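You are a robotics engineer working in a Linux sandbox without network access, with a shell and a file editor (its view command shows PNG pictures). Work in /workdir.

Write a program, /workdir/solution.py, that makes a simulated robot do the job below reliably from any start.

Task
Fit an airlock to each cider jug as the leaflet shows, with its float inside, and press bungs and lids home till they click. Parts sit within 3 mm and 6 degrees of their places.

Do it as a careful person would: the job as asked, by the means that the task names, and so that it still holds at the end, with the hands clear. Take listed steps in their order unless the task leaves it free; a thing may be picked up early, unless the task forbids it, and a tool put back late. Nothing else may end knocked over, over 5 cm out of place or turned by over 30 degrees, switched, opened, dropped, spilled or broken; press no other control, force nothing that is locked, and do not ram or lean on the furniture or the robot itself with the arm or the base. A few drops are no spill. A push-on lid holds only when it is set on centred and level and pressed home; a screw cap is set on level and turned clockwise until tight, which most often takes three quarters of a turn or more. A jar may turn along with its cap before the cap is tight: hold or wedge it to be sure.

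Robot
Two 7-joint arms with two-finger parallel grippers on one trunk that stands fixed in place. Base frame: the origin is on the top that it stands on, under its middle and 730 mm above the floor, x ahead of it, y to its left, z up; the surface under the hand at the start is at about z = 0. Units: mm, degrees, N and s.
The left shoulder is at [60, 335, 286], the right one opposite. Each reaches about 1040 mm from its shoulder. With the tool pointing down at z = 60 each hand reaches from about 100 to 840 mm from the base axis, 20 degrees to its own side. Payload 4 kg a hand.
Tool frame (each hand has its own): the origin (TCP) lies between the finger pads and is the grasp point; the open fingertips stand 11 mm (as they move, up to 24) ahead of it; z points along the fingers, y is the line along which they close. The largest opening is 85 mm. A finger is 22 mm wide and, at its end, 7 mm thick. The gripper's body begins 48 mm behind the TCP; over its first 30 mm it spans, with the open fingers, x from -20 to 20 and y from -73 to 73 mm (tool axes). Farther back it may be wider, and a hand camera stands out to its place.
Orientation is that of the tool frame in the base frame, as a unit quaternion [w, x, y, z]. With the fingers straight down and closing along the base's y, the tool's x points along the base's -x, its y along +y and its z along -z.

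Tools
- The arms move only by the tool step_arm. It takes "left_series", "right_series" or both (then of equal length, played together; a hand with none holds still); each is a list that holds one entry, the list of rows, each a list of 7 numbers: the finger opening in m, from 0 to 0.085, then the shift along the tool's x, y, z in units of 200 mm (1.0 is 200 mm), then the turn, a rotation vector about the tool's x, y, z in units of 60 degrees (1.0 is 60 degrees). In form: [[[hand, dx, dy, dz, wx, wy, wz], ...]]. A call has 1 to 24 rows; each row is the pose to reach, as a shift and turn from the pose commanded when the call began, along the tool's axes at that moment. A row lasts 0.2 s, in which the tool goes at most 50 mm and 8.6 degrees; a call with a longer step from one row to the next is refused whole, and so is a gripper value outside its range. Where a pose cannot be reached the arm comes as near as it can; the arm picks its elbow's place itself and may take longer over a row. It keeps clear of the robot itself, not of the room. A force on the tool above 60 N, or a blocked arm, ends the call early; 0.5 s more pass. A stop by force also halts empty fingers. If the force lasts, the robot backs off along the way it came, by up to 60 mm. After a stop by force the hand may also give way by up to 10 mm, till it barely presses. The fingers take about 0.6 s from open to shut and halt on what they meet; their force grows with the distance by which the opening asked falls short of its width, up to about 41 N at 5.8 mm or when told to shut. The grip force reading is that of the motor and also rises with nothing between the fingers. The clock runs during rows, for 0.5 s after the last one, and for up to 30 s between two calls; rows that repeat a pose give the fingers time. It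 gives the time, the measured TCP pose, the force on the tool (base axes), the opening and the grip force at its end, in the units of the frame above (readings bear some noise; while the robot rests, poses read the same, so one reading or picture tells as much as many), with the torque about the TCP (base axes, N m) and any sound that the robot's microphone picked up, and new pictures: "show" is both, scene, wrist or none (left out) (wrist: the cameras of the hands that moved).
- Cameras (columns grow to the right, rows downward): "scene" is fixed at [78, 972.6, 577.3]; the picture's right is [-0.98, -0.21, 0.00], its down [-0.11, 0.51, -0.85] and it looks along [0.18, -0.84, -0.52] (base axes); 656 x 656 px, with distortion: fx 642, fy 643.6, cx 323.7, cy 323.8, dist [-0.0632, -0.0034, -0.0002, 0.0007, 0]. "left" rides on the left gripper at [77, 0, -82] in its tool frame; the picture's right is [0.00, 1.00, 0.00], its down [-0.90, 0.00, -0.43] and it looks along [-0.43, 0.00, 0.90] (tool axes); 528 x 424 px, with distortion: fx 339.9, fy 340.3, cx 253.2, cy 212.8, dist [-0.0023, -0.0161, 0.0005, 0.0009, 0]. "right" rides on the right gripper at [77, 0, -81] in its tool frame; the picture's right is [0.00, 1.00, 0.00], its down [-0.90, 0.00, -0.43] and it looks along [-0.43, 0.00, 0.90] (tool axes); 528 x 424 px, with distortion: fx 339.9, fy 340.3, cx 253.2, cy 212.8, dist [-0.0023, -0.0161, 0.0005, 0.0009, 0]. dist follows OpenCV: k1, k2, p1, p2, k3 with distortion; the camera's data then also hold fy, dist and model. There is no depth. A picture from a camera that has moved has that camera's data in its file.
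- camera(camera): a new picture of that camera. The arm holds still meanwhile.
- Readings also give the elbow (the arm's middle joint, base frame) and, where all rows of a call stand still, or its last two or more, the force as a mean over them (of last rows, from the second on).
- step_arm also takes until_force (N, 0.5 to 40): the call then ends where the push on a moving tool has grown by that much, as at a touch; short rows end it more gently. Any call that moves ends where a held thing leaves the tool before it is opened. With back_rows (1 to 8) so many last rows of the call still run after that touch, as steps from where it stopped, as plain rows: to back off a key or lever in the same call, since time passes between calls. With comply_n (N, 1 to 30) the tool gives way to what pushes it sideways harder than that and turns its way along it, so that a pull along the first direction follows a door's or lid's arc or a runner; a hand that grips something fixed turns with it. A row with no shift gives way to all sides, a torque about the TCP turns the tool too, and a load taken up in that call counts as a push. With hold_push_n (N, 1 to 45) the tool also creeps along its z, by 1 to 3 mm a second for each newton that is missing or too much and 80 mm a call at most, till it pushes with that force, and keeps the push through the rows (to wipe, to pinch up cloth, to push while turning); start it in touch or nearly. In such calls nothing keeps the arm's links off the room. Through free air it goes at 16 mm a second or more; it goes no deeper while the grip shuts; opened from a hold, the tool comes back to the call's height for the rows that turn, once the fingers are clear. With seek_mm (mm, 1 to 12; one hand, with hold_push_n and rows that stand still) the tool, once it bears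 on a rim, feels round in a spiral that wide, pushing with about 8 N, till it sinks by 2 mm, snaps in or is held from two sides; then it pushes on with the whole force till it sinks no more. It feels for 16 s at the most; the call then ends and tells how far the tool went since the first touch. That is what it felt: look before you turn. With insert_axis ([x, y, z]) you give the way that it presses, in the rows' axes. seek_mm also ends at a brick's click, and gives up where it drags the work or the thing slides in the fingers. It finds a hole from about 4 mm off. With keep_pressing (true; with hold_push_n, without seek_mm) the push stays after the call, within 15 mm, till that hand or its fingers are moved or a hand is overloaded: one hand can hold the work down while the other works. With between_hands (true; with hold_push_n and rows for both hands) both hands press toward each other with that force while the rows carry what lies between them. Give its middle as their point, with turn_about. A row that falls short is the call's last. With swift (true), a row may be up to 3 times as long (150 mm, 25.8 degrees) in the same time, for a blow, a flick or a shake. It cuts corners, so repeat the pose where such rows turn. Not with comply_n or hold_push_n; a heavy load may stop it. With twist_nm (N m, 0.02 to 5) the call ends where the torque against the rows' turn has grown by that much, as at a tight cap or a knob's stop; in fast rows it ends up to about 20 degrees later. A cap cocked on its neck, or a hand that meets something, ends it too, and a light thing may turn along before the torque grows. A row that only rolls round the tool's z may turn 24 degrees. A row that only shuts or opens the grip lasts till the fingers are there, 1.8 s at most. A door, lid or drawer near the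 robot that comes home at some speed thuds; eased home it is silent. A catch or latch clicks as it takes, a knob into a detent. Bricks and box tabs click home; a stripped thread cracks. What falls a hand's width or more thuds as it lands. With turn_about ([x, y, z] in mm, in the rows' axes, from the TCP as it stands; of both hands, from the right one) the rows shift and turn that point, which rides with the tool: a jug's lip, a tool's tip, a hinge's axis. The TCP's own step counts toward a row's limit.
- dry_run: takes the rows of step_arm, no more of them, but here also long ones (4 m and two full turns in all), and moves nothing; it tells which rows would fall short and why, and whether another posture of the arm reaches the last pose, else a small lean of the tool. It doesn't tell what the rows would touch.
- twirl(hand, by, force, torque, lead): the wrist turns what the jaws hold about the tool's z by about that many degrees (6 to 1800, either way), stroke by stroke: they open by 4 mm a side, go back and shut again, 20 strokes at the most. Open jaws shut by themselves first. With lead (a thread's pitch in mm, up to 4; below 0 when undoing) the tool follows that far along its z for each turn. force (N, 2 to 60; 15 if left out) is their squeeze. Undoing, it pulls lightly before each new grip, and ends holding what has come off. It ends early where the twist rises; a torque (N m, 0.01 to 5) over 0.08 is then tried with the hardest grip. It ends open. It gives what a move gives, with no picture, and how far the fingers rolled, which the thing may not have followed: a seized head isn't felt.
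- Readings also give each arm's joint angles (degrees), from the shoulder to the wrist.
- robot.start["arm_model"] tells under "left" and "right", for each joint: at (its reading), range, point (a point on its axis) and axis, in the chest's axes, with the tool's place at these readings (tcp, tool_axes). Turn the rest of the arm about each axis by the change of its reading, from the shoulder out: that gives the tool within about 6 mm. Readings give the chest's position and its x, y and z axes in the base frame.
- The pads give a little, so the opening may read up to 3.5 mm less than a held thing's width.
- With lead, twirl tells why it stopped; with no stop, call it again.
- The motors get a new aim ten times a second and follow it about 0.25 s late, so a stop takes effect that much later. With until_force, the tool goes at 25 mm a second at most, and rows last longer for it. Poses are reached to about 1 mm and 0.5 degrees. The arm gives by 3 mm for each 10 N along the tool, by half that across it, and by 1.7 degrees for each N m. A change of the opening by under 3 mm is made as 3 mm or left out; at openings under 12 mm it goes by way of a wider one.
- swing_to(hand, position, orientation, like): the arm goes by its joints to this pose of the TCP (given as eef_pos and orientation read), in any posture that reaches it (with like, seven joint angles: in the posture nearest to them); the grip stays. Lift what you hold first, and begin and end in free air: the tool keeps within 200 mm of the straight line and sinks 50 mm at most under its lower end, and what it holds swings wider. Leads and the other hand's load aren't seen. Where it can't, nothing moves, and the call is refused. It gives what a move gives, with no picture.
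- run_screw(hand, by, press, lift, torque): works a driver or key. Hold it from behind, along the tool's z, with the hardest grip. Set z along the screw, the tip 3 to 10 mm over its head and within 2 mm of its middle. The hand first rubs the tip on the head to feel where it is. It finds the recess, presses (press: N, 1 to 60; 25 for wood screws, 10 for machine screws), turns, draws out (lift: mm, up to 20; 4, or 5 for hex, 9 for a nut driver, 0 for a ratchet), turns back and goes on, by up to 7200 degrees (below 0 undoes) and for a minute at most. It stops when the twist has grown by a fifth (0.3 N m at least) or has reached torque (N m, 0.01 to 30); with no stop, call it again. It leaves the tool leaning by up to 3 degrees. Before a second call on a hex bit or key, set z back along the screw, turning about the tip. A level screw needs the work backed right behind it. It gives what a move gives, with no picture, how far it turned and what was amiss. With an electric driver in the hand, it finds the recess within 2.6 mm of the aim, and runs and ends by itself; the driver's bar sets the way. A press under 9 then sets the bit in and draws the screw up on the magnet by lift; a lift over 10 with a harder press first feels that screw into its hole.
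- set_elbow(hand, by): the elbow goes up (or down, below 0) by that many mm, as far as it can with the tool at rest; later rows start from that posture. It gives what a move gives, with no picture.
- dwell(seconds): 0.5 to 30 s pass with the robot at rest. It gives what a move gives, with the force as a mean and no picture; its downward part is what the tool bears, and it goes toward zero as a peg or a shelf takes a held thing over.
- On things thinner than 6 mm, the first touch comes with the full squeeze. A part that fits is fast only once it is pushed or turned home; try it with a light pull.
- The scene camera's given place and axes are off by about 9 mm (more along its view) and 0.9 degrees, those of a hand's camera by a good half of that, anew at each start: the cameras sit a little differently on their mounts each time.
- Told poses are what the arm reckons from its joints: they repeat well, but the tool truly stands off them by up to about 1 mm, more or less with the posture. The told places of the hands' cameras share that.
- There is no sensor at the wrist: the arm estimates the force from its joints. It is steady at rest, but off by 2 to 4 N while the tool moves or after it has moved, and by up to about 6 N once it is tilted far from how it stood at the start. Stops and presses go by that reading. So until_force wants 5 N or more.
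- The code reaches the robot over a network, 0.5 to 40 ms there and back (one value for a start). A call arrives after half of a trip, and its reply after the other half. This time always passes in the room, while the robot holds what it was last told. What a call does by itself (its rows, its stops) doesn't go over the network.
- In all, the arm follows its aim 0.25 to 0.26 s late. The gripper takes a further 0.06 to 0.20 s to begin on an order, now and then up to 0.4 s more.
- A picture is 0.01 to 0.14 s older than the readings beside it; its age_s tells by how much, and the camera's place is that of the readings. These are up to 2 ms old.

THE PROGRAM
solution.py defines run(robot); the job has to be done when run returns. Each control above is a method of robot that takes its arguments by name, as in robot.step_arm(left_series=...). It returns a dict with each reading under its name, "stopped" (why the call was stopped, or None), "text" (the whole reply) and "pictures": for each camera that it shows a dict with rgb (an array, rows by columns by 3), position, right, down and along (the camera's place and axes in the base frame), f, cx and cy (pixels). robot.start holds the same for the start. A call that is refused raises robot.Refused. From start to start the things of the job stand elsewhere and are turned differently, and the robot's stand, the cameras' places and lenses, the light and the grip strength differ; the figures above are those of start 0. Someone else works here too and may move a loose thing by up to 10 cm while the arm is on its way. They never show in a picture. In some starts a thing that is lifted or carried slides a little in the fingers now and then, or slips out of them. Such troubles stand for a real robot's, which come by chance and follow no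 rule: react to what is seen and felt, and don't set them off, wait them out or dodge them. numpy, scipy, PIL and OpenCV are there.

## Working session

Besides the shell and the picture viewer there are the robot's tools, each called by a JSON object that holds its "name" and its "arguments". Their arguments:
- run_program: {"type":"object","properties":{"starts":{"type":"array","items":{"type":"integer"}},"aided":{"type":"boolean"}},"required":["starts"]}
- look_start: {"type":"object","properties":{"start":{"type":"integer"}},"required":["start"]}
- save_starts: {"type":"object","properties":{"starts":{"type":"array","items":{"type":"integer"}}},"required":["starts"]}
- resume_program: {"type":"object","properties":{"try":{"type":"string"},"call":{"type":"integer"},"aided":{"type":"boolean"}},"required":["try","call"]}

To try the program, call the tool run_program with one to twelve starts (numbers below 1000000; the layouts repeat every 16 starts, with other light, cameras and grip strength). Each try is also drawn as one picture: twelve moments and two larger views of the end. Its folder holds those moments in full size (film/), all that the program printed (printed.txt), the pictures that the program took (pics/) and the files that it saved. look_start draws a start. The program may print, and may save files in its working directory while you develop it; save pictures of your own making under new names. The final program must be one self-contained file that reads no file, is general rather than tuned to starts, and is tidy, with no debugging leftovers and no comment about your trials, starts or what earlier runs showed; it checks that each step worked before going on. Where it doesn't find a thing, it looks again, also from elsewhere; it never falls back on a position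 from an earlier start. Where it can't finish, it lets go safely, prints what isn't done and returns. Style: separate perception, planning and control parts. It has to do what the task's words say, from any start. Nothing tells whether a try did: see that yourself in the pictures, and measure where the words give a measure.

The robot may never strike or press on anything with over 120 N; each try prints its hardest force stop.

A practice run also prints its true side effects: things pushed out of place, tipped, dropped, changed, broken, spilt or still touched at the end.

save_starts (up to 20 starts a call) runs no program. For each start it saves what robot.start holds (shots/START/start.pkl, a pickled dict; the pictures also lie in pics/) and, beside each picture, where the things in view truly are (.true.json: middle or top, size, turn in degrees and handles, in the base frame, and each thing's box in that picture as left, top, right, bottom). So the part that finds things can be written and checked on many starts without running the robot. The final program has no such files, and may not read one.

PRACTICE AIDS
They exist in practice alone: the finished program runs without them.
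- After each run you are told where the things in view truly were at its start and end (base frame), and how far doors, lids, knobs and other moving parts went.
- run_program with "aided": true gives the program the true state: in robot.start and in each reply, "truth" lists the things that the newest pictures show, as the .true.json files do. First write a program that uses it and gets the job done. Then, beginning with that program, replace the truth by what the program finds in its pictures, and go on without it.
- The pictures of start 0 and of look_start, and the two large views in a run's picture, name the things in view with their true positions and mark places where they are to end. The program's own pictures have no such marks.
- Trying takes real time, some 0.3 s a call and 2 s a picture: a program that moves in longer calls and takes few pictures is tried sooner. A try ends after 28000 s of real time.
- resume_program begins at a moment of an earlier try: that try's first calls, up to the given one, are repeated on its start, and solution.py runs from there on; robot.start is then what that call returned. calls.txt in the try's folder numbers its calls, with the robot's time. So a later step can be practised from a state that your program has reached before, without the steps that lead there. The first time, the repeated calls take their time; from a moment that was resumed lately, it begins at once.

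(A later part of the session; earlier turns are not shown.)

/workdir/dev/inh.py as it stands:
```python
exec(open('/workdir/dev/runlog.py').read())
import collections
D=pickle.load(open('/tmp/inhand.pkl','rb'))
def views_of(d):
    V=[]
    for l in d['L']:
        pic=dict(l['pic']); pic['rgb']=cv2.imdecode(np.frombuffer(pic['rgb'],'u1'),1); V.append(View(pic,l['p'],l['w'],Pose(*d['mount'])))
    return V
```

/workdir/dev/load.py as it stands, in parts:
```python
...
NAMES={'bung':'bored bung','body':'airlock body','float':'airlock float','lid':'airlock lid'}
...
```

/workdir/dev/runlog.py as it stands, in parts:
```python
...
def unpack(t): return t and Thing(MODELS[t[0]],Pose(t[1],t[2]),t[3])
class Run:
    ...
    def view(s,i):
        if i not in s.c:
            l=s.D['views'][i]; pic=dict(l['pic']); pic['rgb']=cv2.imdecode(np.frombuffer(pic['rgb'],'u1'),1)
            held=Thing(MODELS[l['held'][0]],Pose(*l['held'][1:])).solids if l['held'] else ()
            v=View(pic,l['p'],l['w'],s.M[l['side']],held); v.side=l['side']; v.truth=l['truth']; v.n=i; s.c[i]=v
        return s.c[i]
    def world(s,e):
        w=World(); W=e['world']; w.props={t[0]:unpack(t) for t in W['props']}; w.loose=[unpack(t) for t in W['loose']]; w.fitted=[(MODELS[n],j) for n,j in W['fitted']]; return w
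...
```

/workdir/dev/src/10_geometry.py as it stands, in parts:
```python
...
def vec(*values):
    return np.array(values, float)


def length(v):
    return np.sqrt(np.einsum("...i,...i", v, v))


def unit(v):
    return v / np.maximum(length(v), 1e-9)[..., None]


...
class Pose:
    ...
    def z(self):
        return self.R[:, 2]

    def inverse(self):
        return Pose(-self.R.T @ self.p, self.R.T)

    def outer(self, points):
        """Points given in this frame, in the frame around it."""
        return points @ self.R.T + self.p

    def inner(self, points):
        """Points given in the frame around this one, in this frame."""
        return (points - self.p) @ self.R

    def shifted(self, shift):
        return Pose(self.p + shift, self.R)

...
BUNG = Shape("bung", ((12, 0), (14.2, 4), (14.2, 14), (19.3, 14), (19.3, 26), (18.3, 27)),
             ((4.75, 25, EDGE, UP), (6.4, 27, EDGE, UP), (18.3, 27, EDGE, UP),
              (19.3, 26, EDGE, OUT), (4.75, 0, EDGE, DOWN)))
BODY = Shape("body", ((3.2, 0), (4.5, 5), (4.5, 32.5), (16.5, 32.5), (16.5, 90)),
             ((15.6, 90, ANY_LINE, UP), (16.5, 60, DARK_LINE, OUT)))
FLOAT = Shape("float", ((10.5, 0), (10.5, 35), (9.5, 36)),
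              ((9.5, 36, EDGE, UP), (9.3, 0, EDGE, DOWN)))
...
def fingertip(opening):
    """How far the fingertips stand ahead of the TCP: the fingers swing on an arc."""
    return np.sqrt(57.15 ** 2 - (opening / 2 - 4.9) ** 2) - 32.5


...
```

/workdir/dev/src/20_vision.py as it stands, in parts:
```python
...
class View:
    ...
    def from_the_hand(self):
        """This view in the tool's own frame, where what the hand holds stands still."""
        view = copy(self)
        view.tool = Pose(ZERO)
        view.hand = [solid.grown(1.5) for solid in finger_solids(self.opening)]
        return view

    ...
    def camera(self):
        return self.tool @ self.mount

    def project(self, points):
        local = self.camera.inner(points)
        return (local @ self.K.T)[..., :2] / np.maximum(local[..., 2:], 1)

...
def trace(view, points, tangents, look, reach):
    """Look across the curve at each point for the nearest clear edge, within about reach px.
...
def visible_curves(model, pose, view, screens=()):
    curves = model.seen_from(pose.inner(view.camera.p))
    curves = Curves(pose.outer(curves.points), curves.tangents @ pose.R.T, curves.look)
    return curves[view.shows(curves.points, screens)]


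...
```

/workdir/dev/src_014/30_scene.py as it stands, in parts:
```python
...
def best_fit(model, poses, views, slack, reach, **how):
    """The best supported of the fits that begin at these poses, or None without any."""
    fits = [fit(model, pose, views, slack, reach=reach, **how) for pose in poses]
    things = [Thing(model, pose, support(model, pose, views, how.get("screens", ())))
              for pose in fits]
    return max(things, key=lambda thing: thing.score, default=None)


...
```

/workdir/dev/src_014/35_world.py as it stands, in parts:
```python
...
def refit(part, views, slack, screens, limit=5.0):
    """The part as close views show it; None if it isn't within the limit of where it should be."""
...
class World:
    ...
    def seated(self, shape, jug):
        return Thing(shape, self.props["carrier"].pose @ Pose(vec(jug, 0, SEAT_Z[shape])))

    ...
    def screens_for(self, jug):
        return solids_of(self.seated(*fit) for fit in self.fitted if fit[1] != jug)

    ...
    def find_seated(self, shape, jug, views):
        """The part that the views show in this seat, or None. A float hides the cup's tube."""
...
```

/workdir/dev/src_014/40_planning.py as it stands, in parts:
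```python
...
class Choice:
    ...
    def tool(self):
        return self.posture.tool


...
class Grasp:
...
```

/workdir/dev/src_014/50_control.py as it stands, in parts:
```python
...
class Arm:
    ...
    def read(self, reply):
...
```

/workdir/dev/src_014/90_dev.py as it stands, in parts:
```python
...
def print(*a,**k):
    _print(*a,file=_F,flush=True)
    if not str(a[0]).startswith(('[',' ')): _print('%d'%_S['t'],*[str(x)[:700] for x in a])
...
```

```bash
cd /workdir && export OMP_NUM_THREADS=1 OPENBLAS_NUM_THREADS=1; cat > dev/t47.py <<'E'
# float offsets: before release (truth in the last close look), after release by vision and truth
exec(open('/workdir/dev/runlog.py').read())
for d in sorted(glob.glob('/workdir/runs/%s_*'%sys.argv[1])):
    R=Run(d.split('/')[-1]); tag=d[-2:]; hold=None
    for e in R.events:
        if e['kind']=='inhand' and e['seen']: hold=e
        if e['kind']!='refit' or e['part'][0]!='float' or tuple(e['slack'])!=(2,2,1.5,1.5,1.5,0) or not e['ok']: continue
        part=unpack(e['part']); V=[R.view(i) for i in e['views']]; W=R.world(e); jug=int(round(W.props['carrier'].pose.inner(part.pose.p)[0]/100)*100)
        f=W.find_seated(FLOAT,jug,V); b=refit(W.seated(BODY,jug),V,(1.5,1.5,1,1,1,0),W.screens_for(jug))
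        if not f: continue
        def tr(n,views,p): 
            T=[t for i in views for t in R.D['views'][i]['truth'] if t['name']==NAMES[n] and length(vec(*t['centre'])-p)<8]; return vec(*T[-1]['centre'],T[-1]['tilt']) if T else vec(*[np.nan]*4)
        allv=range(len(R.D['views'])); tf,tb,tl=tr('float',e['views'],f.middle),tr('body',e['views'],b.middle),tr('float',allv,f.middle)
        ftop=f.pose.outer(36*Z); btop=b.pose.outer(76*Z); h=unpack(hold['seen']); hv=R.view(hold['views'][-1]); hp=hv.tool.outer(h.middle)
        he=hp-tr('float',hold['views'][-1:],hp)[:3]
        off=(ftop-btop)*vec(1,1,0)
        print(tag,jug,'vis',off[:2],'%.1f'%length(off),'in tool y %.1f'%(off@hv.tool.R[:,1]),'true',(tf-tb)[:2],tf[3],'end',(tl-tb)[:2],tl[3],'inhand err',he[:2],'lean %d'%Grasp(0,h.pose.inverse(),0).lean)
    R.c.clear()
E
python dev/t47.py '01[34]'
```

```text
34 0 vis [-0.29 -0.42] 0.5 in tool y 0.5 true [0. 0.] 0.0 end [0. 0.] 0.0 inhand err [-0.7   0.26] lean 0
34 100 vis [-0.09  0.72] 0.7 in tool y -0.3 true [-1.  1.] 0.0 end [0. 1.] 0.0 inhand err [-0.15 -0.15] lean 0
34 -100 vis [-0.43  0.37] 0.6 in tool y -0.6 true [-1.  0.] 0.0 end [-1.  0.] 0.0 inhand err [-0.61 -0.29] lean -9
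37 100 vis [-3.31 -1.8 ] 3.8 in tool y 1.0 true [-2. -1.] 6.0 end [-2. -1.] 6.0 inhand err [-0.3 -0.3] lean 0
37 0 vis [-0.02 -0.53] 0.5 in tool y 0.3 true [0. 0.] 0.0 end [-1.  0.] 0.0 inhand err [-0.09 -0.5 ] lean -10
37 -100 vis [-0.56 -2.25] 2.3 in tool y 0.7 true [ 0. -2.] 0.0 end [ 0. -2.] 0.0 inhand err [0.75 0.1 ] lean -19
38 100 vis [-0.63 -0.84] 1.1 in tool y 0.8 true [-1. -1.] 0.0 end [-1. -1.] 0.0 inhand err [0.43 0.25] lean 0
38 -100 vis [0.87 1.47] 1.7 in tool y 1.5 true [1. 1.] 0.0 end [1. 1.] 0.0 inhand err [ 0.6  -0.25] lean 0
38 0 vis [-0.36  1.18] 1.2 in tool y 0.6 true [-1.  1.] 0.0 end [-1.  1.] 0.0 inhand err [1.22 0.85] lean 12
44 0 vis [-0.18  0.05] 0.2 in tool y 0.1 true [0. 0.] 0.0 end [0. 0.] 0.0 inhand err [1.15 0.56] lean 0
44 100 vis [-0.38  0.36] 0.5 in tool y 0.5 true [0. 1.] 0.0 end [0. 1.] 0.0 inhand err [ 0.35 -0.14] lean 0
45 100 vis [0.7  0.16] 0.7 in tool y -0.0 true [1. 1.] 0.0 end [1. 1.] 0.0 inhand err [ 0.18 -0.02] lean 0
45 0 vis [ 0.09 -0.32] 0.3 in tool y 0.3 true [0. 0.] 0.0 end [0. 0.] 0.0 inhand err [ 0.44 -0.22] lean -10
45 -100 vis [0.84 0.98] 1.3 in tool y 0.2 true [1. 1.] 0.0 end [1. 1.] 0.0 inhand err [-0.15 -0.29] lean 74
46 0 vis [-0.52 -0.03] 0.5 in tool y -0.5 true [0. 0.] 0.0 end [0. 0.] 0.0 inhand err [0.29 0.15] lean 0
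46 -100 vis [0.22 0.29] 0.4 in tool y 0.3 true [0. 0.] 0.0 end [0. 0.] 0.0 inhand err [-0.27 -0.82] lean 9
48 -100 vis [0.07 0.1 ] 0.1 in tool y -0.0 true [0. 0.] 0.0 end [0. 0.] 0.0 inhand err [-0.87 -0.58] lean -10
48 100 vis [0.08 1.38] 1.4 in tool y -1.3 true [0. 2.] 0.0 end [0. 1.] 0.0 inhand err [ 0.16 -0.69] lean -19
48 0 vis [ 0.16 -0.13] 0.2 in tool y 0.2 true [0. 0.] 0.0 end [0. 0.] 0.0 inhand err [-0.66 -1.  ] lean -20
49 100 vis [ 0.36 -0.32] 0.5 in tool y 0.4 true [0. 0.] 0.0 end [0. 0.] 0.0 inhand err [-0.45  0.05] lean 0
49 0 vis [0.45 0.4 ] 0.6 in tool y 0.3 true [0. 0.] 0.0 end [0. 0.] 0.0 inhand err [-0.3  -0.16] lean -10
49 -100 vis [ 0.16 -0.23] 0.3 in tool y 0.3 true [1. 0.] 0.0 end [1. 0.] 0.0 inhand err [-0.29  0.15] lean -10
51 0 vis [-0.73  0.59] 0.9 in tool y -0.5 true [-1.  0.] 0.0 end [-1.  0.] 0.0 inhand err [-0.8   0.05] lean 0
51 -100 vis [0.16 0.15] 0.2 in tool y -0.2 true [0. 0.] 0.0 end [3. 0.] 0.0 inhand err [-1.82  0.22] lean -9
51 100 vis [ 0.46 -0.84] 1.0 in tool y -0.5 true [ 1. -1.] 0.0 end [ 1. -1.] 0.0 inhand err [0.44 0.12] lean 74
52 -100 vis [ 0.24 -0.35] 0.4 in tool y 0.3 true [ 0. -1.] 0.0 end [ 0. -1.] 0.0 inhand err [-0.74  0.82] lean 0
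52 0 vis [1.01 1.04] 1.4 in tool y -0.6 true [1. 1.] 0.0 end [0. 2.] 0.0 inhand err [-0.67 -0.26] lean -10
52 100 vis [0.78 0.34] 0.8 in tool y 0.2 true [1. 0.] 0.0 end [1. 0.] 0.0 inhand err [-0.37  0.14] lean -20
57 0 vis [-0.35  0.3 ] 0.5 in tool y -0.1 true [-1.  0.] 0.0 end [-1.  1.] 0.0 inhand err [-0.52 -0.38] lean 0
57 100 vis [-0.98 -0.46] 1.1 in tool y -0.7 true [-1.  0.] 0.0 end [-2.  0.] 0.0 inhand err [ 0.3  -0.34] lean 0
57 -100 vis [-0.62 -0.39] 0.7 in tool y -0.2 true [-1.  0.] 0.0 end [-1.  0.] 0.0 inhand err [-0.   -0.31] lean 0
59 100 vis [ 0.21 -0.27] 0.3 in tool y -0.3 true [0. 0.] 0.0 end [0. 0.] 0.0 inhand err [ 0.45 -0.12] lean 0
59 0 vis [0.49 0.3 ] 0.6 in tool y -0.5 true [1. 1.] 0.0 end [1. 1.] 0.0 inhand err [0.28 0.44] lean 9
59 -100 vis [0.82 0.23] 0.8 in tool y -0.6 true [1. 1.] 0.0 end [1. 1.] 0.0 inhand err [0.05 0.25] lean 9
60 100 vis [0.62 0.39] 0.7 in tool y 0.0 true [1. 0.] 0.0 end [1. 0.] 0.0 inhand err [0.29 0.06] lean 0
60 0 vis [-0.06 -0.35] 0.4 in tool y -0.2 true [0. 0.] 0.0 end [ 1. -1.] 0.0 inhand err [-0.05 -0.72] lean 0
60 -100 vis [-1.58 -0.45] 1.6 in tool y 0.9 true [-2. -1.] 0.0 end [-2. -1.] 0.0 inhand err [0.63 0.94] lean 89
61 100 vis [-0.44  0.1 ] 0.4 in tool y 0.0 true [-1.  0.] 0.0 end [-1.  0.] 0.0 inhand err [0.25 0.44] lean 0
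61 -100 vis [ 0.36 -0.16] 0.4 in tool y 0.2 true [1. 0.] 0.0 end [1. 0.] 0.0 inhand err [-0.2   0.36] lean 0
61 0 vis [ 0.29 -0.17] 0.3 in tool y -0.3 true [ 0. -1.] 0.0 end [ 0. -1.] 0.0 inhand err [0.04 0.05] lean 0
62 0 vis [ 0.21 -0.87] 0.9 in tool y -0.4 true [ 1. -1.] 0.0 end [ 1. -1.] 0.0 inhand err [ 0.08 -0.2 ] lean 0
62 -100 vis [-1.09  0.19] 1.1 in tool y -1.0 true [-1.  0.] 0.0 end [-1.  0.] 0.0 inhand err [-0.98 -1.12] lean 0
62 100 vis [-0.74 -0.28] 0.8 in tool y -0.4 true [-1.  0.] 0.0 end [-1.  0.] 0.0 inhand err [-0.39 -0.27] lean 20
```

```bash
cd /workdir && export OMP_NUM_THREADS=1 OPENBLAS_NUM_THREADS=1; grep -v "update props\|^      " runs/014_start51/log.txt | awk -F'[][ ]+' '$2>860 || /^Setback/' | cut -c1-220; cat > dev/t48.py <<'E'
# history of seated floats in the truth
exec(open('/workdir/dev/runlog.py').read())
for d in sorted(glob.glob('/workdir/runs/%s*'%sys.argv[1])):
    R=Run(d.split('/')[-1]); H=[]
    for i,l in enumerate(R.D['views']):
        for t in l['truth']:
            if t['name']=='airlock float' and 188<t['centre'][2]<194 and not (l['held'] and l['held'][0]=='float' and False):
                p=vec(*t['centre']); h=next((h for h in H if length(h[-1][1]-p)<8),None)
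                if h is None: H.append([(i,p,t['tilt'],t['yaw'])])
                elif length(h[-1][1]-p)>0 or h[-1][2]!=t['tilt'] or h[-1][3]!=t['yaw']: h.append((i,p,t['tilt'],t['yaw']))
    for h in H:
        if len(h)>1: print(d[-2:],' -> '.join('v%d %s t%d y%d'%(i,(p-h[0][1]).astype(int),t,y) for i,p,t,y in h))
E
python dev/t48.py '01[34]'
```

```text
[865.2 #390 v88]    refit  float [298.3 336.9 191. ] t0.6 s0.54 err [-0.7 -0.1 -0. ] tilt 0 moved [ 0.5 -1.6 -0. ] col 0.93
[865.2 #390 v88]    tube 0.04
[865.2 #390 v88] ERRAND lid [386.8  -5.7  15. ] t0 left jug 100 cost 0.17 lean 0 tilt 0 open+18 [ 46.  42.   0. 102.  -0.  36. 134.]
[873.7 #395 v89]    refit  lid [386.9  -6.3  15.1] t0.0 s0.70 err [-0.1  0.7  0.1] tilt 0 moved [ 0.2 -0.6  0.1] col 0.87
[882.5 #400 v90]    inhand s0.60 d [ 0.7 -0.   0. ] turn 0.1 tilt 0.0 err [-0.5 -0.3  0.3] tilt 0 w 37.6 18.0
[891.0 #406 v92]    inhand s0.71 d [-0.   0.1  0. ] turn 0.1 tilt 0.1 err [-0.8  0.3  0.4] tilt 0 w 37.6 17.8
[891.0 #406 v92]    refit  body [298.  338.  177.8] t0.1 s0.72 err [-0.  -0.  -0.2] tilt 0 moved [ 0.2 -0.5 -0.2] col 0.95
[891.0 #406 v92]    seat [298.1 338.  213.8] vs nominal [ 0.3 -0.5 -0.2]
[900.7 #410 v92]    lowered: foot [-0.  -0.   1.9] f [-1.  -3.1  3.5] [  6.  -5.   8. 124.   1.  60. 141.]
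[909.9 #416 v94]    refit  lid [298.2 338.5 221.3] t0.2 s0.71 err [0.2 0.5 0.3] tilt 0 moved [ 0.4 -0.   1.3] col 0.93
[918.2 #421 v94]    stopped stopped in row 8 (left hand): the force on the tool  [298.5 338.6 251.1] f [-2.1 -0.9  0.9] w 0.0 27.9
[923.9 #426 v94]    heard snap f [-7.3 -0.9 23. ]
[926.1 #427 v94]    pressed left True top [297.8 338.5 250.4]
[926.1 #427 v94] ERRAND lid [320.5 -21.4  15. ] t0 left jug 0 cost 0.15 lean 0 tilt 0 open+18 [ 53.  40.   0. 108.   0.  32. 127.]
[934.4 #433 v95]    refit  lid [321.  -21.8  15.1] t0.0 s0.72 err [-0.   0.2  0.1] tilt 0 moved [ 0.5 -0.4  0.1] col 0.87
[943.7 #438 v96]    inhand s0.58 d [-0.4 -0.  -0.1] turn 0.2 tilt 0.5 err [ 0.3 -0.3 -0.2] tilt 0 w 37.9 17.7
[951.6 #444 v98]    inhand s0.66 d [ 0.1  0.  -0.1] turn 0.3 tilt 0.6 err [ 0.5 -0.1 -0.5] tilt 0 w 37.9 18.1
[951.6 #444 v98]    refit  body [288.5 238.8 178. ] t0.1 s0.76 err [-0.5 -0.2 -0. ] tilt 0 moved [-0.  -0.2 -0. ] col 0.96
[951.6 #444 v98]    seat [288.5 238.8 214. ] vs nominal [ 0.  -0.1 -0. ]
[960.8 #448 v98]    lowered: foot [ 0.2 -0.1  1. ] f [-1.1  0.2  3.4] [ 23.  -3.   2. 123.  -0.  60. 134.]
[969.3 #454 v100]    refit  lid [288.4 238.6 221.4] t0.4 s0.70 err [-0.6 -0.4  0.4] tilt 0 moved [-0.1 -0.4  1.4] col 0.88
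[977.9 #459 v100]    stopped stopped in row 9 (left hand): the force on the tool  [288.9 239.  251. ] f [-2.7  1.7  1.6] w 0.0 28.1
[982.5 #463 v100]    heard snap f [-5.9  3.4 18.9]
[984.6 #464 v100]    pressed left True top [288.5 239.  250.4]
[984.6 #464 v100] ERRAND lid [ 320.  -112.4   15. ] t0 left jug -100 cost 0.14 lean 0 tilt 0 open+18 [ 60.  46.   0.  92.   0.  42. 120.]
[991.4 #469 v101]    refit  lid [ 320.1 -112.2   15.1] t0.0 s0.71 err [-0.9 -0.2  0.1] tilt 0 moved [0.1 0.2 0.1] col 0.87
[1000.2 #474 v102]    inhand s0.59 d [ 0.3 -0.   0.1] turn 0.0 tilt 0.2 err [-0.5  0.7  0.3] tilt 0 w 37.9 18.1
[1007.0 #479 v104]    inhand s0.67 d [-0.1  0.   0. ] turn 0.3 tilt 0.3 err [-0.8  0.5  0.3] tilt 0 w 37.9 18.1
[1007.0 #479 v104]    refit  body [279.2 139.1 177.7] t0.1 s0.78 err [-0.8  0.1 -0.3] tilt 0 moved [ 0.1 -0.3 -0.3] col 0.96
[1007.0 #479 v104]    seat [279.3 139.1 213.7] vs nominal [ 0.1 -0.3 -0.3]
[1016.7 #483 v104]    stopped stopped in row 22 (left hand): the force on the tool [280.1 139.  240.6] f [-1.9  2.3  1.1] w 37.9 17.3
[1016.7 #483 v104]    lowered: foot [ 0.6 -0.   2.4] f [-1.9  2.3  1.1] [ 36.   3.  -5. 117.   0.  60. 145.]
[1025.3 #489 v106]    refit  lid [279.  139.1 221.7] t0.1 s0.74 err [-1.   0.1  0.7] tilt 0 moved [-0.2 -0.3  1.7] col 0.87
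[1033.4 #494 v106]    stopped stopped in row 9 (left hand): the force on the tool  [279.5 139.1 251.2] f [-0.1  1.5  0.9] w 0.0 27.7
[1038.0 #498 v106]    heard snap f [-2.2  3.9 17.2]
[1040.1 #499 v106]    pressed left True top [279.2 139.4 250.4]
All three airlocks are fitted.
VERDICT BAD !!fl:3/0/t0
   bu:1/0/t0 bo:1/0/t0 fl:2/0/t0 li:1/0/t0 bu:0/0/t0 bo:0/0/t0 fl:1/0/t0 li:0/0/t0 bu:1/0/t0 bo:0/0/t0 !!fl:3/0/t0 li:0/0/t0
[1049.2 #502 v106] END cpu 143
34 v64 [0 0 0] t0 y176 -> v92 [1 0 0] t0 y177
37 v60 [0 0 0] t0 y-97 -> v82 [-1  0  0] t0 y-97
38 v89 [0 0 0] t0 y164 -> v113 [0 0 0] t0 y163
38 v95 [0 0 0] t0 y-118 -> v107 [0 0 0] t0 y-117
48 v75 [0 0 0] t0 y-91 -> v99 [ 0 -1  0] t0 y-91
51 v75 [0 0 0] t0 y-79 -> v105 [3 0 0] t0 y-79
52 v60 [0 0 0] t0 y-85 -> v88 [-1  1  0] t0 y-85
57 v65 [0 0 0] t0 y-127 -> v91 [0 1 0] t0 y-127
57 v71 [0 0 0] t0 y10 -> v95 [-1  0  0] t0 y10
60 v74 [0 0 0] t0 y-159 -> v88 [ 1 -1  0] t0 y-159
60 v80 [0 0 0] t0 y173 -> v92 [0 0 0] t0 y174
61 v77 [0 0 0] t0 y168 -> v113 [0 0 0] t0 y167
```

```bash
cd /workdir && ls runs/013_start37; grep -n "" runs/013_start37/printed.txt | grep -B3 -A10 "inhand.*turn [6-9]" | cut -c1-220 | head -40
```

```text
calls.txt
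film
film.png
log.pkl
pics
printed.txt
solution.py
59:[536.8 #260 v49]    refit  body [218.1 330.6 178.2] t0.6 s0.71 err [ 0.1 -0.4  0.2] tilt 0 moved [-0.1 -0.1  0.2] col 0.95
60:[536.8 #260 v49] ERRAND float [150.4 601.3  27. ] t0 left jug 100 cost 0.46 lean -10 tilt 9 open+18 [-63.  29.   0. 129.  15.  30.  35.]
61:[544.8 #264 v50]    refit  float [149.6 601.4  27. ] t0.0 s0.38 err [ 0.6  0.4 -0. ] tilt 0 moved [-0.8  0.1 -0. ] col 0.79
62:[553.3 #269 v51]    inhand s0.30 d [-0.6 -0.2  4.5] turn 9.3 tilt 9.2 err [-0.7 -0.8 -4. ] tilt 0 w 20.4 16.3
63:[562.9 #276 v53]    inhand s0.31 d [ 0.2 -0.1 -0. ] turn 0.1 tilt 0.3 err [-0.3 -0.3 -4.2] tilt 9 w 20.4 17.1
64:[562.9 #276 v53]    refit  body [218.1 330.3 177.9] t0.5 s0.79 err [ 0.1 -0.7 -0.1] tilt 0 moved [ 0.2 -0.3  0.3] col 0.82
65:[562.9 #276 v53]    seat [217.8 330.3 172.9] vs nominal [-0.4 -0.4 -0.1]
66:[572.1 #280 v53]    lowered: foot [-0.3 -0.8 20.9] f [-0.5  0.8  2.4] [  4. -18.   4. 132.   1.  67. -15.]
67:[579.2 #286 v55]    refit  float [215.6 329.5 190.9] t2.6 s0.62 err [-0.4 -0.5 -0.1] tilt 6 moved [-2.6 -1.2 -0.1] col 0.93
68:[579.2 #286 v55]    tube 0.12
69:[579.2 #286 v55] ERRAND float [146.  546.6  27. ] t0 left jug 0 cost 0.49 lean -10 tilt 9 open+18 [-67.  27.   0. 135.   2.  29.   4.]
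70:[588.6 #291 v56]    refit  float [146.1 546.1  27. ] t0.0 s0.44 err [ 0.1  0.1 -0. ] tilt 0 moved [ 0.2 -0.5 -0. ] col 0.87
71:[597.4 #296 v57]    inhand s0.34 d [-0.8 -0.   0. ] turn 0.1 tilt 0.2 err [ 0.3 -0.2  0.7] tilt 0 w 20.8 20.2
72:[608.6 #303 v59]    inhand s0.57 d [-0.1  0.  -0. ] turn 0.1 tilt 0.1 err [-0.1 -0.5  0.6] tilt 0 w 20.8 20.4
```

```bash
cd /workdir && for d in runs/014_*; do awk -v d=${d: -2} '/ERRAND lid/{l=1} l&&/stopped/&&!/w 0.0/{s=s" STOP"$0; sub(/.*stopped in /,"",s); s=substr(s,1,7)} l&&/lowered/{x=$0; sub(/ *\[ *-?[0-9]+\. .*/,"",x); print d,x,s; s=""} /pressed/{s=""}' $d/log.txt; done | cut -c1-150; sed -n 478,492p runs/014_start51/calls.txt | cut -c1-300
```

```text
48 [777.4 #382 v86]    lowered: foot [ 0.2 -0.6  2. ] f [-0.4 -0.2  4.1] 
48 [836.6 #417 v92]    lowered: foot [ 0.1 -0.1  2.4] f [-1.3 -0.7  1.4] row 21 
48 [900.4 #454 v98]    lowered: foot [-0.3 -0.5  1.4] f [-0.9 -1.7  1.9] row 22 
49 [756.9 #375 v82]    lowered: foot [ 0.5 -0.5  2. ] f [0.7 3.7 0.8] row 22 
49 [812.5 #411 v88]    lowered: foot [0.4 0.1 1.7] f [0.1 1.6 4. ] 
49 [917.5 #475 v100]    lowered: foot [ 0.4 -0.1  2.2] f [ 0.4  2.7 -0.2] row 21 
51 [900.7 #410 v92]    lowered: foot 
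51 [960.8 #448 v98]    lowered: foot [ 0.2 -0.1  1. ] f [-1.1  0.2  3.4] 
51 [1016.7 #483 v104]    lowered: foot [ 0.6 -0.   2.4] f [-1.9  2.3  1.1] row 22 
52 [700.0 #357 v75]    lowered: foot 
52 [757.3 #393 v81]    lowered: foot [ 0.5 -0.1  2. ] f [ 0.9 -0.6  1.9] row 22 
52 [827.0 #434 v87]    lowered: foot [-0.2  0.4  2.1] f [-0.2 -0.5  4.2] 
57 [774.0 #365 v82]    lowered: foot [ 0.6 -0.   2.2] f [-0.6 -1.2  2.3] row 22 
57 [830.5 #399 v88]    lowered: foot [ 0.6 -0.3  3. ] f [-1.8 -0.4  1.5] row 20 
57 [888.0 #436 v94]    lowered: foot [ 0.4 -0.1  2.1] f [-1.8 -1.4  6.5] 
59 [675.3 #338 v75]    lowered: foot [ 0.7 -0.1  1.7] f [-0.5 -1.7  5.6] 
59 [733.9 #374 v81]    lowered: foot [ 0.4 -0.8  1.8] f [ 1.1 -1.1  1.9] row 20 
59 [795.2 #410 v87]    lowered: foot [0.5 0.1 2.3] f [ 1.7 -0.7  5.2] 
60 [782.0 #400 v85]    lowered: foot [ 0.2 -0.3  2.3] f [-1.7  1.3  4.6] 
60 [849.8 #440 v91]    lowered: foot row 21 
60 [912.5 #477 v97]    lowered: foot [0.4 0.3 1.5] f [-1.2 -1.9  2.9] 
61 [989.2 #482 v106]    lowered: foot [ 0.3 -0.3  2.2] f [-0.5  1.  -0.4] row 22 
61 [1053.1 #522 v112]    lowered: foot [ 0.7 -0.2  2.1] f [1.4 0.7 1.6] row 21 
61 [1114.2 #558 v118]    lowered: foot [ 0.3 -0.   1.4] f [-1.4  0.8  1. ] row 21 
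62 [792.8 #381 v86]    lowered: foot 
62 [857.9 #421 v92]    lowered: foot [-0.4 -0.   1.6] f [ 3.7 -0.2  4.4] 
62 [935.6 #464 v98]    lowered: foot [0.5 0.  1.4] f [ 1.8 -0.3  1.5] row 22 
478 1005.0 s step_arm
479 1006.3 s step_arm
480 1007.0 s step_arm
481 1009.0 s step_arm
482 1010.3 s step_arm
483 1011.6 s step_arm
484 1016.7 s step_arm
485 1018.0 s step_arm
486 1020.4 s step_arm
487 1021.5 s step_arm
488 1022.2 s step_arm
489 1024.5 s swing_to
490 1025.3 s step_arm
491 1026.7 s step_arm
492 1029.0 s swing_to
```

```bash
cd /workdir && cat > solution.py <<'E'
def run(robot):
    def show(tag):
        r=robot.camera(camera='scene')
        print(tag,[(t['name'][-5:],t['centre'],t['tilt'],t['yaw']) for t in r['truth'] if t['centre'][2]>140 and abs(t['centre'][1]-139)<30])
    s=robot.start; print(s['time'],s['left_eef_pos'],s['left_ft_force'],s['left_torque'],s['left_gripper_width'])
    show('after lowering')
    r=robot.step_arm(left_series=[[[0.048,0,0,0,0,0,0]]*2]); print(r['left_eef_pos'],r['left_ft_force'],r.get('heard'))
    show('after opening')
    r=robot.step_arm(left_series=[[[0.048,0,0,-0.04*k,0,0,0] for k in range(1,9)]]); print(r['left_eef_pos'],r['left_ft_force'],r.get('heard'))
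    show('after rising')
E
```

```text
(no output)
```

{"name": "resume_program", "arguments": {"try": "014_start51", "call": 484, "aided": true}}

```text
start 51: the program ran to its end; ended at 1020 s after 5 calls; force stops 0; side effects: none; picture: runs/015_start51/film.png
truly, at the start (base frame, mm): cider carrier middle [289.0, 239.0, 76.0], turned -95.0 degrees; airlock body middle [386.0, 624.0, 45.0], turned -5.0 degrees; airlock float middle [260.0, 580.0, 27.0], turned -90.0 degrees; airlock body middle [340.0, 525.0, 58.0], turned -90.0 degrees; airlock float middle [260.0, 525.0, 27.0], turned -90.0 degrees; airlock body middle [509.0, 558.0, 16.0], turned -89.0 degrees; airlock float middle [445.0, 458.0, 10.0], turned 90.0 degrees; bored bung middle [247.0, 14.0, 23.0], turned -86.0 degrees; airlock lid middle [321.0, -22.0, 15.0], turned -110.0 degrees; bored bung middle [254.0, -62.0, 23.0], turned -175.0 degrees; airlock lid middle [387.0, -7.0, 15.0], turned 104.0 degrees; bored bung middle [249.0, -149.0, 17.0], turned 131.0 degrees; airlock lid middle [321.0, -112.0, 15.0], turned -106.0 degrees; airlock board middle [320.0, 525.0, 23.0], turned -90.0 degrees; bung board middle [310.0, -37.0, 5.0], turned -86.0 degrees; airlock leaflet middle [593.0, 221.0, 133.0], turned -92.0 degrees
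truly, at the end (base frame, mm): cider carrier middle [289.0, 239.0, 76.0], turned -95.0 degrees; airlock body middle [298.0, 338.0, 178.0], turned -11.0 degrees; airlock body middle [289.0, 239.0, 178.0], turned -95.0 degrees; airlock body middle [280.0, 139.0, 178.0], turned 3.0 degrees; airlock float middle [299.0, 337.0, 191.0], turned 69.0 degrees; bored bung middle [289.0, 239.0, 152.0], turned -17.0 degrees; airlock lid middle [289.0, 239.0, 220.0], turned -85.0 degrees; bored bung middle [279.0, 139.0, 152.0], turned -166.0 degrees; airlock lid middle [298.0, 338.0, 220.0], turned 144.0 degrees; airlock lid middle [280.0, 139.0, 221.0], turned -110.0 degrees; bung board middle [310.0, -37.0, 5.0], turned -86.0 degrees; airlock leaflet middle [593.0, 221.0, 133.0], turned -92.0 degrees
1016.7 [280.1, 139.1, 240.8] [-1.9, 2.3, 1.1] [-0.35, -0.26, -0.04] 37.9
after lowering [(' body', [280.0, 139.0, 178.0], 1, 3.0), (' bung', [279.0, 139.0, 152.0], 0, -166.0), ('k lid', [280.0, 139.0, 222.0], 2, -111.0)]
[280.1, 139.1, 240.7] [-1.7, 2.4, 0.4] None
after opening [(' body', [280.0, 139.0, 178.0], 0, 3.0), (' bung', [279.0, 139.0, 152.0], 0, -166.0), ('k lid', [280.0, 139.0, 221.0], 0, -110.0)]
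[279.8, 139.2, 305.2] [-0.2, 0.5, 0.7] None
after rising [(' body', [280.0, 139.0, 178.0], 0, 3.0), (' bung', [279.0, 139.0, 152.0], 0, -166.0), ('k lid', [280.0, 139.0, 221.0], 0, -110.0)]
```

```bash
cd /workdir && cat > solution.py <<'E'
def run(robot):
    def show(tag):
        T=robot.camera(camera='left')['truth']+robot.camera(camera='right')['truth']
        print(tag,[(t['name'][-5:],t['centre'],t['tilt'],t['yaw']) for t in T if t['centre'][2]>160 and abs(t['centre'][1]-139)<30])
    s=robot.start
    r=robot.swing_to(hand='right',position=[230,-60,260],orientation=[0.2706,-0.6533,-0.2706,0.6533]) if False else None
    show('after lowering')
    r=robot.step_arm(left_series=[[[0.048,0,0,0,0,0,0]]*2])
    show('after opening')
    r=robot.step_arm(left_series=[[[0.048,0,0,-0.04*k,0,0,0] for k in range(1,9)]])
    show('after rising')
    r=robot.step_arm(left_series=[[[0.048,0.04*k,0,0,0,0,0] for k in range(1,9)]])
    show('aside')
E
```

```text
(no output)
```

{"name": "resume_program", "arguments": {"try": "014_start51", "call": 484, "aided": true}}

```text
start 51: the program ran to its end; ended at 1022 s after 11 calls; force stops 0; side effects: none; picture: runs/016_start51/film.png
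truly, at the start (base frame, mm): cider carrier middle [289.0, 239.0, 76.0], turned -95.0 degrees; airlock body middle [386.0, 624.0, 45.0], turned -5.0 degrees; airlock float middle [260.0, 580.0, 27.0], turned -90.0 degrees; airlock body middle [340.0, 525.0, 58.0], turned -90.0 degrees; airlock float middle [260.0, 525.0, 27.0], turned -90.0 degrees; airlock body middle [509.0, 558.0, 16.0], turned -89.0 degrees; airlock float middle [445.0, 458.0, 10.0], turned 90.0 degrees; bored bung middle [247.0, 14.0, 23.0], turned -86.0 degrees; airlock lid middle [321.0, -22.0, 15.0], turned -110.0 degrees; bored bung middle [254.0, -62.0, 23.0], turned -175.0 degrees; airlock lid middle [387.0, -7.0, 15.0], turned 104.0 degrees; bored bung middle [249.0, -149.0, 17.0], turned 131.0 degrees; airlock lid middle [321.0, -112.0, 15.0], turned -106.0 degrees; airlock board middle [320.0, 525.0, 23.0], turned -90.0 degrees; bung board middle [310.0, -37.0, 5.0], turned -86.0 degrees; airlock leaflet middle [593.0, 221.0, 133.0], turned -92.0 degrees
truly, at the end (base frame, mm): cider carrier middle [289.0, 239.0, 76.0], turned -95.0 degrees; airlock body middle [298.0, 338.0, 178.0], turned -11.0 degrees; airlock body middle [289.0, 239.0, 178.0], turned -95.0 degrees; airlock body middle [280.0, 139.0, 178.0], turned 3.0 degrees; bored bung middle [289.0, 239.0, 152.0], turned -17.0 degrees; airlock lid middle [289.0, 239.0, 220.0], turned -85.0 degrees; bored bung middle [279.0, 139.0, 152.0], turned -166.0 degrees; airlock lid middle [298.0, 338.0, 220.0], turned 144.0 degrees; bored bung middle [298.0, 338.0, 152.0], turned -95.0 degrees; airlock lid middle [280.0, 139.0, 221.0], turned -110.0 degrees; bung board middle [310.0, -37.0, 5.0], turned -86.0 degrees; airlock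 leaflet middle [593.0, 221.0, 133.0], turned -92.0 degrees
after lowering [(' body', [280.0, 139.0, 178.0], 1, 3.0), ('k lid', [280.0, 139.0, 222.0], 2, -111.0), (' body', [280.0, 139.0, 178.0], 1, 3.0), ('k lid', [280.0, 139.0, 222.0], 2, -111.0)]
after opening [(' body', [280.0, 139.0, 178.0], 0, 3.0), ('k lid', [280.0, 139.0, 221.0], 0, -110.0), (' body', [280.0, 139.0, 178.0], 0, 3.0), ('k lid', [280.0, 139.0, 221.0], 0, -110.0)]
after rising [(' body', [280.0, 139.0, 178.0], 0, 3.0), ('k lid', [280.0, 139.0, 221.0], 0, -110.0), (' body', [280.0, 139.0, 178.0], 0, 3.0), ('k lid', [280.0, 139.0, 221.0], 0, -110.0)]
aside [(' body', [280.0, 139.0, 178.0], 0, 3.0), ('k lid', [280.0, 139.0, 221.0], 0, -110.0), (' body', [280.0, 139.0, 178.0], 0, 3.0), ('k lid', [280.0, 139.0, 221.0], 0, -110.0)]
```

```bash
cd /workdir && export OMP_NUM_THREADS=1 OPENBLAS_NUM_THREADS=1; cat > dev/t49.py <<'E'
# float offsets after release in the tool's level axes, against the error of the last move
exec(open('/workdir/dev/runlog.py').read())
import re,os
rows=[]
for d in sorted(glob.glob('/workdir/runs/%s_*'%sys.argv[1])):
    R=Run(d.split('/')[-1]); tag=d[-2:]; hold=None
    txt=open(d+'/log.txt' if os.path.exists(d+'/log.txt') else d+'/printed.txt').read()
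    low={int(m[1]):vec(*map(float,m[2].split())) for m in re.finditer(r'v(\d+)\]\s+lowered: foot \[([^\]]*)\]',txt)}
    for e in R.events:
        if e['kind']=='inhand' and e['seen']: hold=e
        if e['kind']!='refit' or e['part'][0]!='float' or tuple(e['slack'])!=(2,2,1.5,1.5,1.5,0) or not e['ok']: continue
        part=unpack(e['part']); V=[R.view(i) for i in e['views']]; W=R.world(e); jug=int(round(W.props['carrier'].pose.inner(part.pose.p)[0]/100)*100)
        f=W.find_seated(FLOAT,jug,V); b=refit(W.seated(BODY,jug),V,(1.5,1.5,1,1,1,0),W.screens_for(jug))
        if not f or hold['views'][-1] not in low: continue
        h=unpack(hold['seen']); hv=R.view(hold['views'][-1]); y=unit(hv.tool.R[:,1]*vec(1,1,0)); x=np.cross(Z,y); x*=np.sign(x@(hv.tool.R[:,0]+0.2*hv.tool.z*0-hv.tool.z*0) or 1) if abs(hv.tool.z[2])>.5 else np.sign(x@hv.tool.z)
        off=f.pose.outer(36*Z)-b.pose.outer(76*Z); ex=low[hold['views'][-1]]; lean=Grasp(0,h.pose.inverse(),0).lean
        rows.append((off@x,off@y,ex@x,ex@y,lean)); print(tag,jug,np.array(rows[-1]),'drop %.0f'%ex[2])
    R.c.clear()
A=np.array(rows); A=A[length(A[:,:2])<3]
print('off mean',A[:,:2].mean(0),'sd',A[:,:2].std(0),'exec mean',A[:,2:4].mean(0),'sd',A[:,2:4].std(0),'rest mean',(A[:,:2]-A[:,2:4]).mean(0),'sd',(A[:,:2]-A[:,2:4]).std(0))
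E
python dev/t49.py '01[34]'
```

```text
34 0 [-0.05  0.5  -0.12  0.63  0.07] drop 27
34 100 [-0.66 -0.3   0.21 -0.34  0.37] drop 27
34 -100 [-0.03 -0.57  0.16 -0.56 -9.99] drop 27
37 100 [-3.65  0.97 -0.48  0.71 -0.76] drop 21
37 0 [ -0.46   0.26  -0.18   0.47 -10.03] drop 28
37 -100 [ -2.21   0.7   -0.31   0.07 -19.39] drop 27
38 100 [ 0.65  0.83 -0.17 -0.15  0.23] drop 27
38 -100 [-0.87  1.46 -0.3   0.6   0.13] drop 27
38 0 [-1.05  0.65 -0.5   0.85 12.29] drop 24
44 0 [ 0.16  0.1  -0.1  -0.03  0.05] drop 27
44 100 [0.25 0.45 0.1  0.03 0.16] drop 28
45 100 [ 0.72 -0.01  0.49  0.1   0.05] drop 28
45 0 [ -0.22   0.25  -0.44   0.05 -10.15] drop 27
45 -100 [-1.28  0.18 -0.15 -0.13 74.95] drop 27
46 0 [-0.1  -0.51  0.15 -0.42 -0.05] drop 28
46 -100 [ 0.26  0.26 -0.14  0.28  9.74] drop 27
48 -100 [  0.12  -0.01  -0.36   0.2  -10.46] drop 27
48 100 [  0.5   -1.29   0.41  -0.29 -19.92] drop 28
48 0 [  0.06   0.19  -0.75   0.23 -20.25] drop 27
49 100 [ 0.17  0.45 -0.01  0.45 -0.13] drop 27
49 0 [  0.51   0.31  -0.04   0.22 -10.14] drop 28
49 -100 [ -0.11   0.26  -0.5    0.9  -10.26] drop 27
51 0 [-0.79 -0.52 -0.44  0.64  0.17] drop 27
51 -100 [ 0.14 -0.16 -0.02 -0.2  -9.91] drop 28
51 100 [ 0.79 -0.53  0.26 -0.43 74.72] drop 27
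52 -100 [ 0.29  0.31  0.26  0.36 -0.13] drop 27
52 0 [  1.31  -0.61  -0.2   -0.61 -10.06] drop 27
52 100 [  0.83   0.18   0.64  -0.03 -20.04] drop 27
57 0 [-0.45 -0.1   0.3  -0.5   0.07] drop 27
57 100 [-0.87 -0.65 -0.23 -0.22 -0.18] drop 27
57 -100 [-0.7  -0.19 -0.28 -0.15 -0.1 ] drop 27
59 100 [ 0.03 -0.33 -0.   -0.14 -0.07] drop 28
59 0 [-0.31 -0.48 -0.41 -0.39  9.75] drop 28
59 -100 [-0.62 -0.57  0.07 -0.28  9.89] drop 27
60 100 [-0.73  0.   -0.79  0.33 -0.04] drop 27
60 0 [-0.26 -0.24 -0.22 -0.02 -0.34] drop 27
60 -100 [ 1.4   0.85  0.01 -0.14 89.29] drop 33
61 100 [-0.44  0.05 -0.03  0.22  0.04] drop 28
61 -100 [-0.36  0.17  0.78  0.02  0.65] drop 27
61 0 [-0.18 -0.28  0.71 -0.32 -0.32] drop 27
62 0 [-0.82 -0.37 -0.28  0.03  0.33] drop 26
62 -100 [-0.52 -0.98 -0.43 -0.55 -0.48] drop 28
62 100 [-0.67 -0.42 -0.3  -0.4  20.81] drop 24
off mean [-0.16 -0.02] sd [0.69 0.52] exec mean [-0.08  0.01] sd [0.36 0.38] rest mean [-0.08 -0.03] sd [0.65 0.42]
```

```bash
cd /workdir && export OMP_NUM_THREADS=1 OPENBLAS_NUM_THREADS=1; ls /tmp/inhand.pkl && cat > dev/t50.py <<'E'
# residuals of each curve of the model at the kept pose (mm, outward positive)
exec(open('/workdir/dev/inh.py').read())
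S=collections.defaultdict(list)
for d in D:
    part=unpack(d['part']); m=part.model
    if m is BUNG or length(part.middle-d['true'])>1.8: continue
    V=[v.from_the_hand() for v in views_of(d)]; w=V[0].opening
    pads=(fingertip(w)-8)*Z; pv=part.pose.inner(pads)
    pose=part.pose.shifted((d['true']-part.middle)*vec(0,0,1)*0)
    s=best_fit(m,[pose],V,(1.5,.2,.2,.3,.5,.3),4,pivot=pv); lean=abs(Grasp(0,part.pose.inverse(),0).lean)
    for v in V:
        c=visible_curves(m,s.pose,v); n,o,cl=trace(v,c.points,c.tangents,c.look,2.0); loc=s.pose.inner(c.points)
        out=unit(loc*vec(1,1,0))@s.pose.R.T; g=np.sum((v.project(c.points+.1*out)-v.project(c.points))*n,1)/.1
        for k in range(len(o)):
            if cl[k]>.5 and abs(g[k])>1.5:
                ringy=abs(c.tangents[k]@s.pose.z)<.1
                S[m.name,'lean' if lean>25 else 'up','ring r%.1f z%.0f'%(length(loc[k,:2]),loc[k,2]) if ringy else 'side r%.1f'%round(length(loc[k,:2]),1),'near' if out[k]@(v.camera.p-c.points[k])>10 else 'far' if out[k]@(v.camera.p-c.points[k])<-10 else 'lat'].append(o[k]/g[k])
for k in sorted(S):
    if len(S[k])>40: print(k,len(S[k]),np.percentile(S[k],[25,50,75]))
E
python dev/t50.py
```

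```text
/tmp/inhand.pkl
('body', 'lean', 'ring r15.6 z90', 'far') 260 [-0.1   0.05  0.21]
('body', 'lean', 'ring r15.6 z90', 'lat') 81 [-0.1   0.02  0.09]
('body', 'lean', 'ring r15.6 z90', 'near') 187 [-0.18  0.05  0.27]
('body', 'lean', 'ring r16.5 z32', 'near') 149 [-0.43 -0.17  0.  ]
('body', 'lean', 'ring r16.5 z33', 'near') 119 [-0.6  -0.26 -0.05]
('body', 'lean', 'ring r16.5 z60', 'near') 207 [-0.    0.04  0.12]
('body', 'lean', 'ring r16.5 z90', 'far') 304 [-0.39 -0.2  -0.03]
('body', 'lean', 'ring r16.5 z90', 'lat') 118 [-0.34 -0.18 -0.01]
('body', 'lean', 'ring r16.5 z90', 'near') 808 [-0.51 -0.16 -0.01]
('body', 'lean', 'side r16.5', 'lat') 2180 [-0.1   0.03  0.1 ]
('body', 'lean', 'side r4.5', 'lat') 191 [-0.1  -0.01  0.08]
('body', 'up', 'ring r15.6 z90', 'far') 1927 [-0.11  0.01  0.14]
('body', 'up', 'ring r15.6 z90', 'lat') 66 [-0.36 -0.03  0.11]
('body', 'up', 'ring r15.6 z90', 'near') 2086 [-0.08  0.02  0.11]
('body', 'up', 'ring r16.5 z32', 'near') 1292 [-0.22 -0.12 -0.03]
('body', 'up', 'ring r16.5 z33', 'near') 877 [-0.23 -0.13 -0.02]
('body', 'up', 'ring r16.5 z60', 'near') 1627 [0.03 0.09 0.16]
('body', 'up', 'ring r16.5 z90', 'far') 2004 [-0.75 -0.27 -0.14]
('body', 'up', 'ring r16.5 z90', 'near') 1766 [-0.33 -0.25 -0.15]
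('body', 'up', 'ring r3.2 z-0', 'near') 113 [-0.51 -0.27 -0.  ]
('body', 'up', 'ring r3.2 z0', 'near') 115 [-0.5  -0.23  0.02]
('body', 'up', 'ring r4.5 z5', 'near') 233 [0.22 0.47 0.76]
('body', 'up', 'side r16.5', 'lat') 2132 [-0.27 -0.01  0.1 ]
('body', 'up', 'side r3.5', 'near') 263 [-0.07  0.14  0.31]
('body', 'up', 'side r4.2', 'near') 204 [0.06 0.25 0.4 ]
('body', 'up', 'side r4.5', 'lat') 55 [-0.04  0.09  0.27]
('float', 'lean', 'ring r10.5 z-0', 'near') 230 [-0.06  0.01  0.11]
('float', 'lean', 'ring r10.5 z0', 'near') 203 [-0.08 -0.    0.08]
('float', 'lean', 'ring r10.5 z35', 'far') 54 [-0.36 -0.25 -0.14]
('float', 'lean', 'ring r10.5 z35', 'near') 56 [-0.62 -0.18 -0.01]
('float', 'lean', 'ring r9.5 z36', 'far') 294 [-0.02  0.03  0.07]
('float', 'lean', 'ring r9.5 z36', 'near') 308 [0.   0.17 0.28]
('float', 'lean', 'side r10.0', 'far') 60 [-0.07 -0.02  0.03]
('float', 'lean', 'side r10.5', 'lat') 149 [0.01 0.06 0.11]
('float', 'up', 'ring r10.5 z-0', 'near') 574 [-0.07 -0.02  0.04]
('float', 'up', 'ring r10.5 z0', 'near') 645 [-0.07 -0.02  0.04]
('float', 'up', 'ring r10.5 z35', 'far') 634 [-0.44 -0.28 -0.12]
('float', 'up', 'ring r9.5 z36', 'far') 1167 [-0.08 -0.01  0.07]
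('float', 'up', 'ring r9.5 z36', 'near') 990 [-0.14 -0.05  0.03]
('float', 'up', 'side r10.0', 'far') 65 [-0.12 -0.04  0.02]
('float', 'up', 'side r10.5', 'lat') 727 [-0.02  0.05  0.12]
('lid', 'up', 'ring r18.0 z12', 'far') 786 [-0.07  0.01  0.1 ]
('lid', 'up', 'ring r19.0 z-0', 'near') 1013 [-0.05 -0.01  0.04]
('lid', 'up', 'ring r19.0 z0', 'near') 1028 [-0.05 -0.    0.05]
('lid', 'up', 'ring r19.0 z11', 'far') 1251 [-0.05  0.02  0.11]
('lid', 'up', 'ring r19.0 z11', 'near') 1484 [-0.08  0.02  0.1 ]
```

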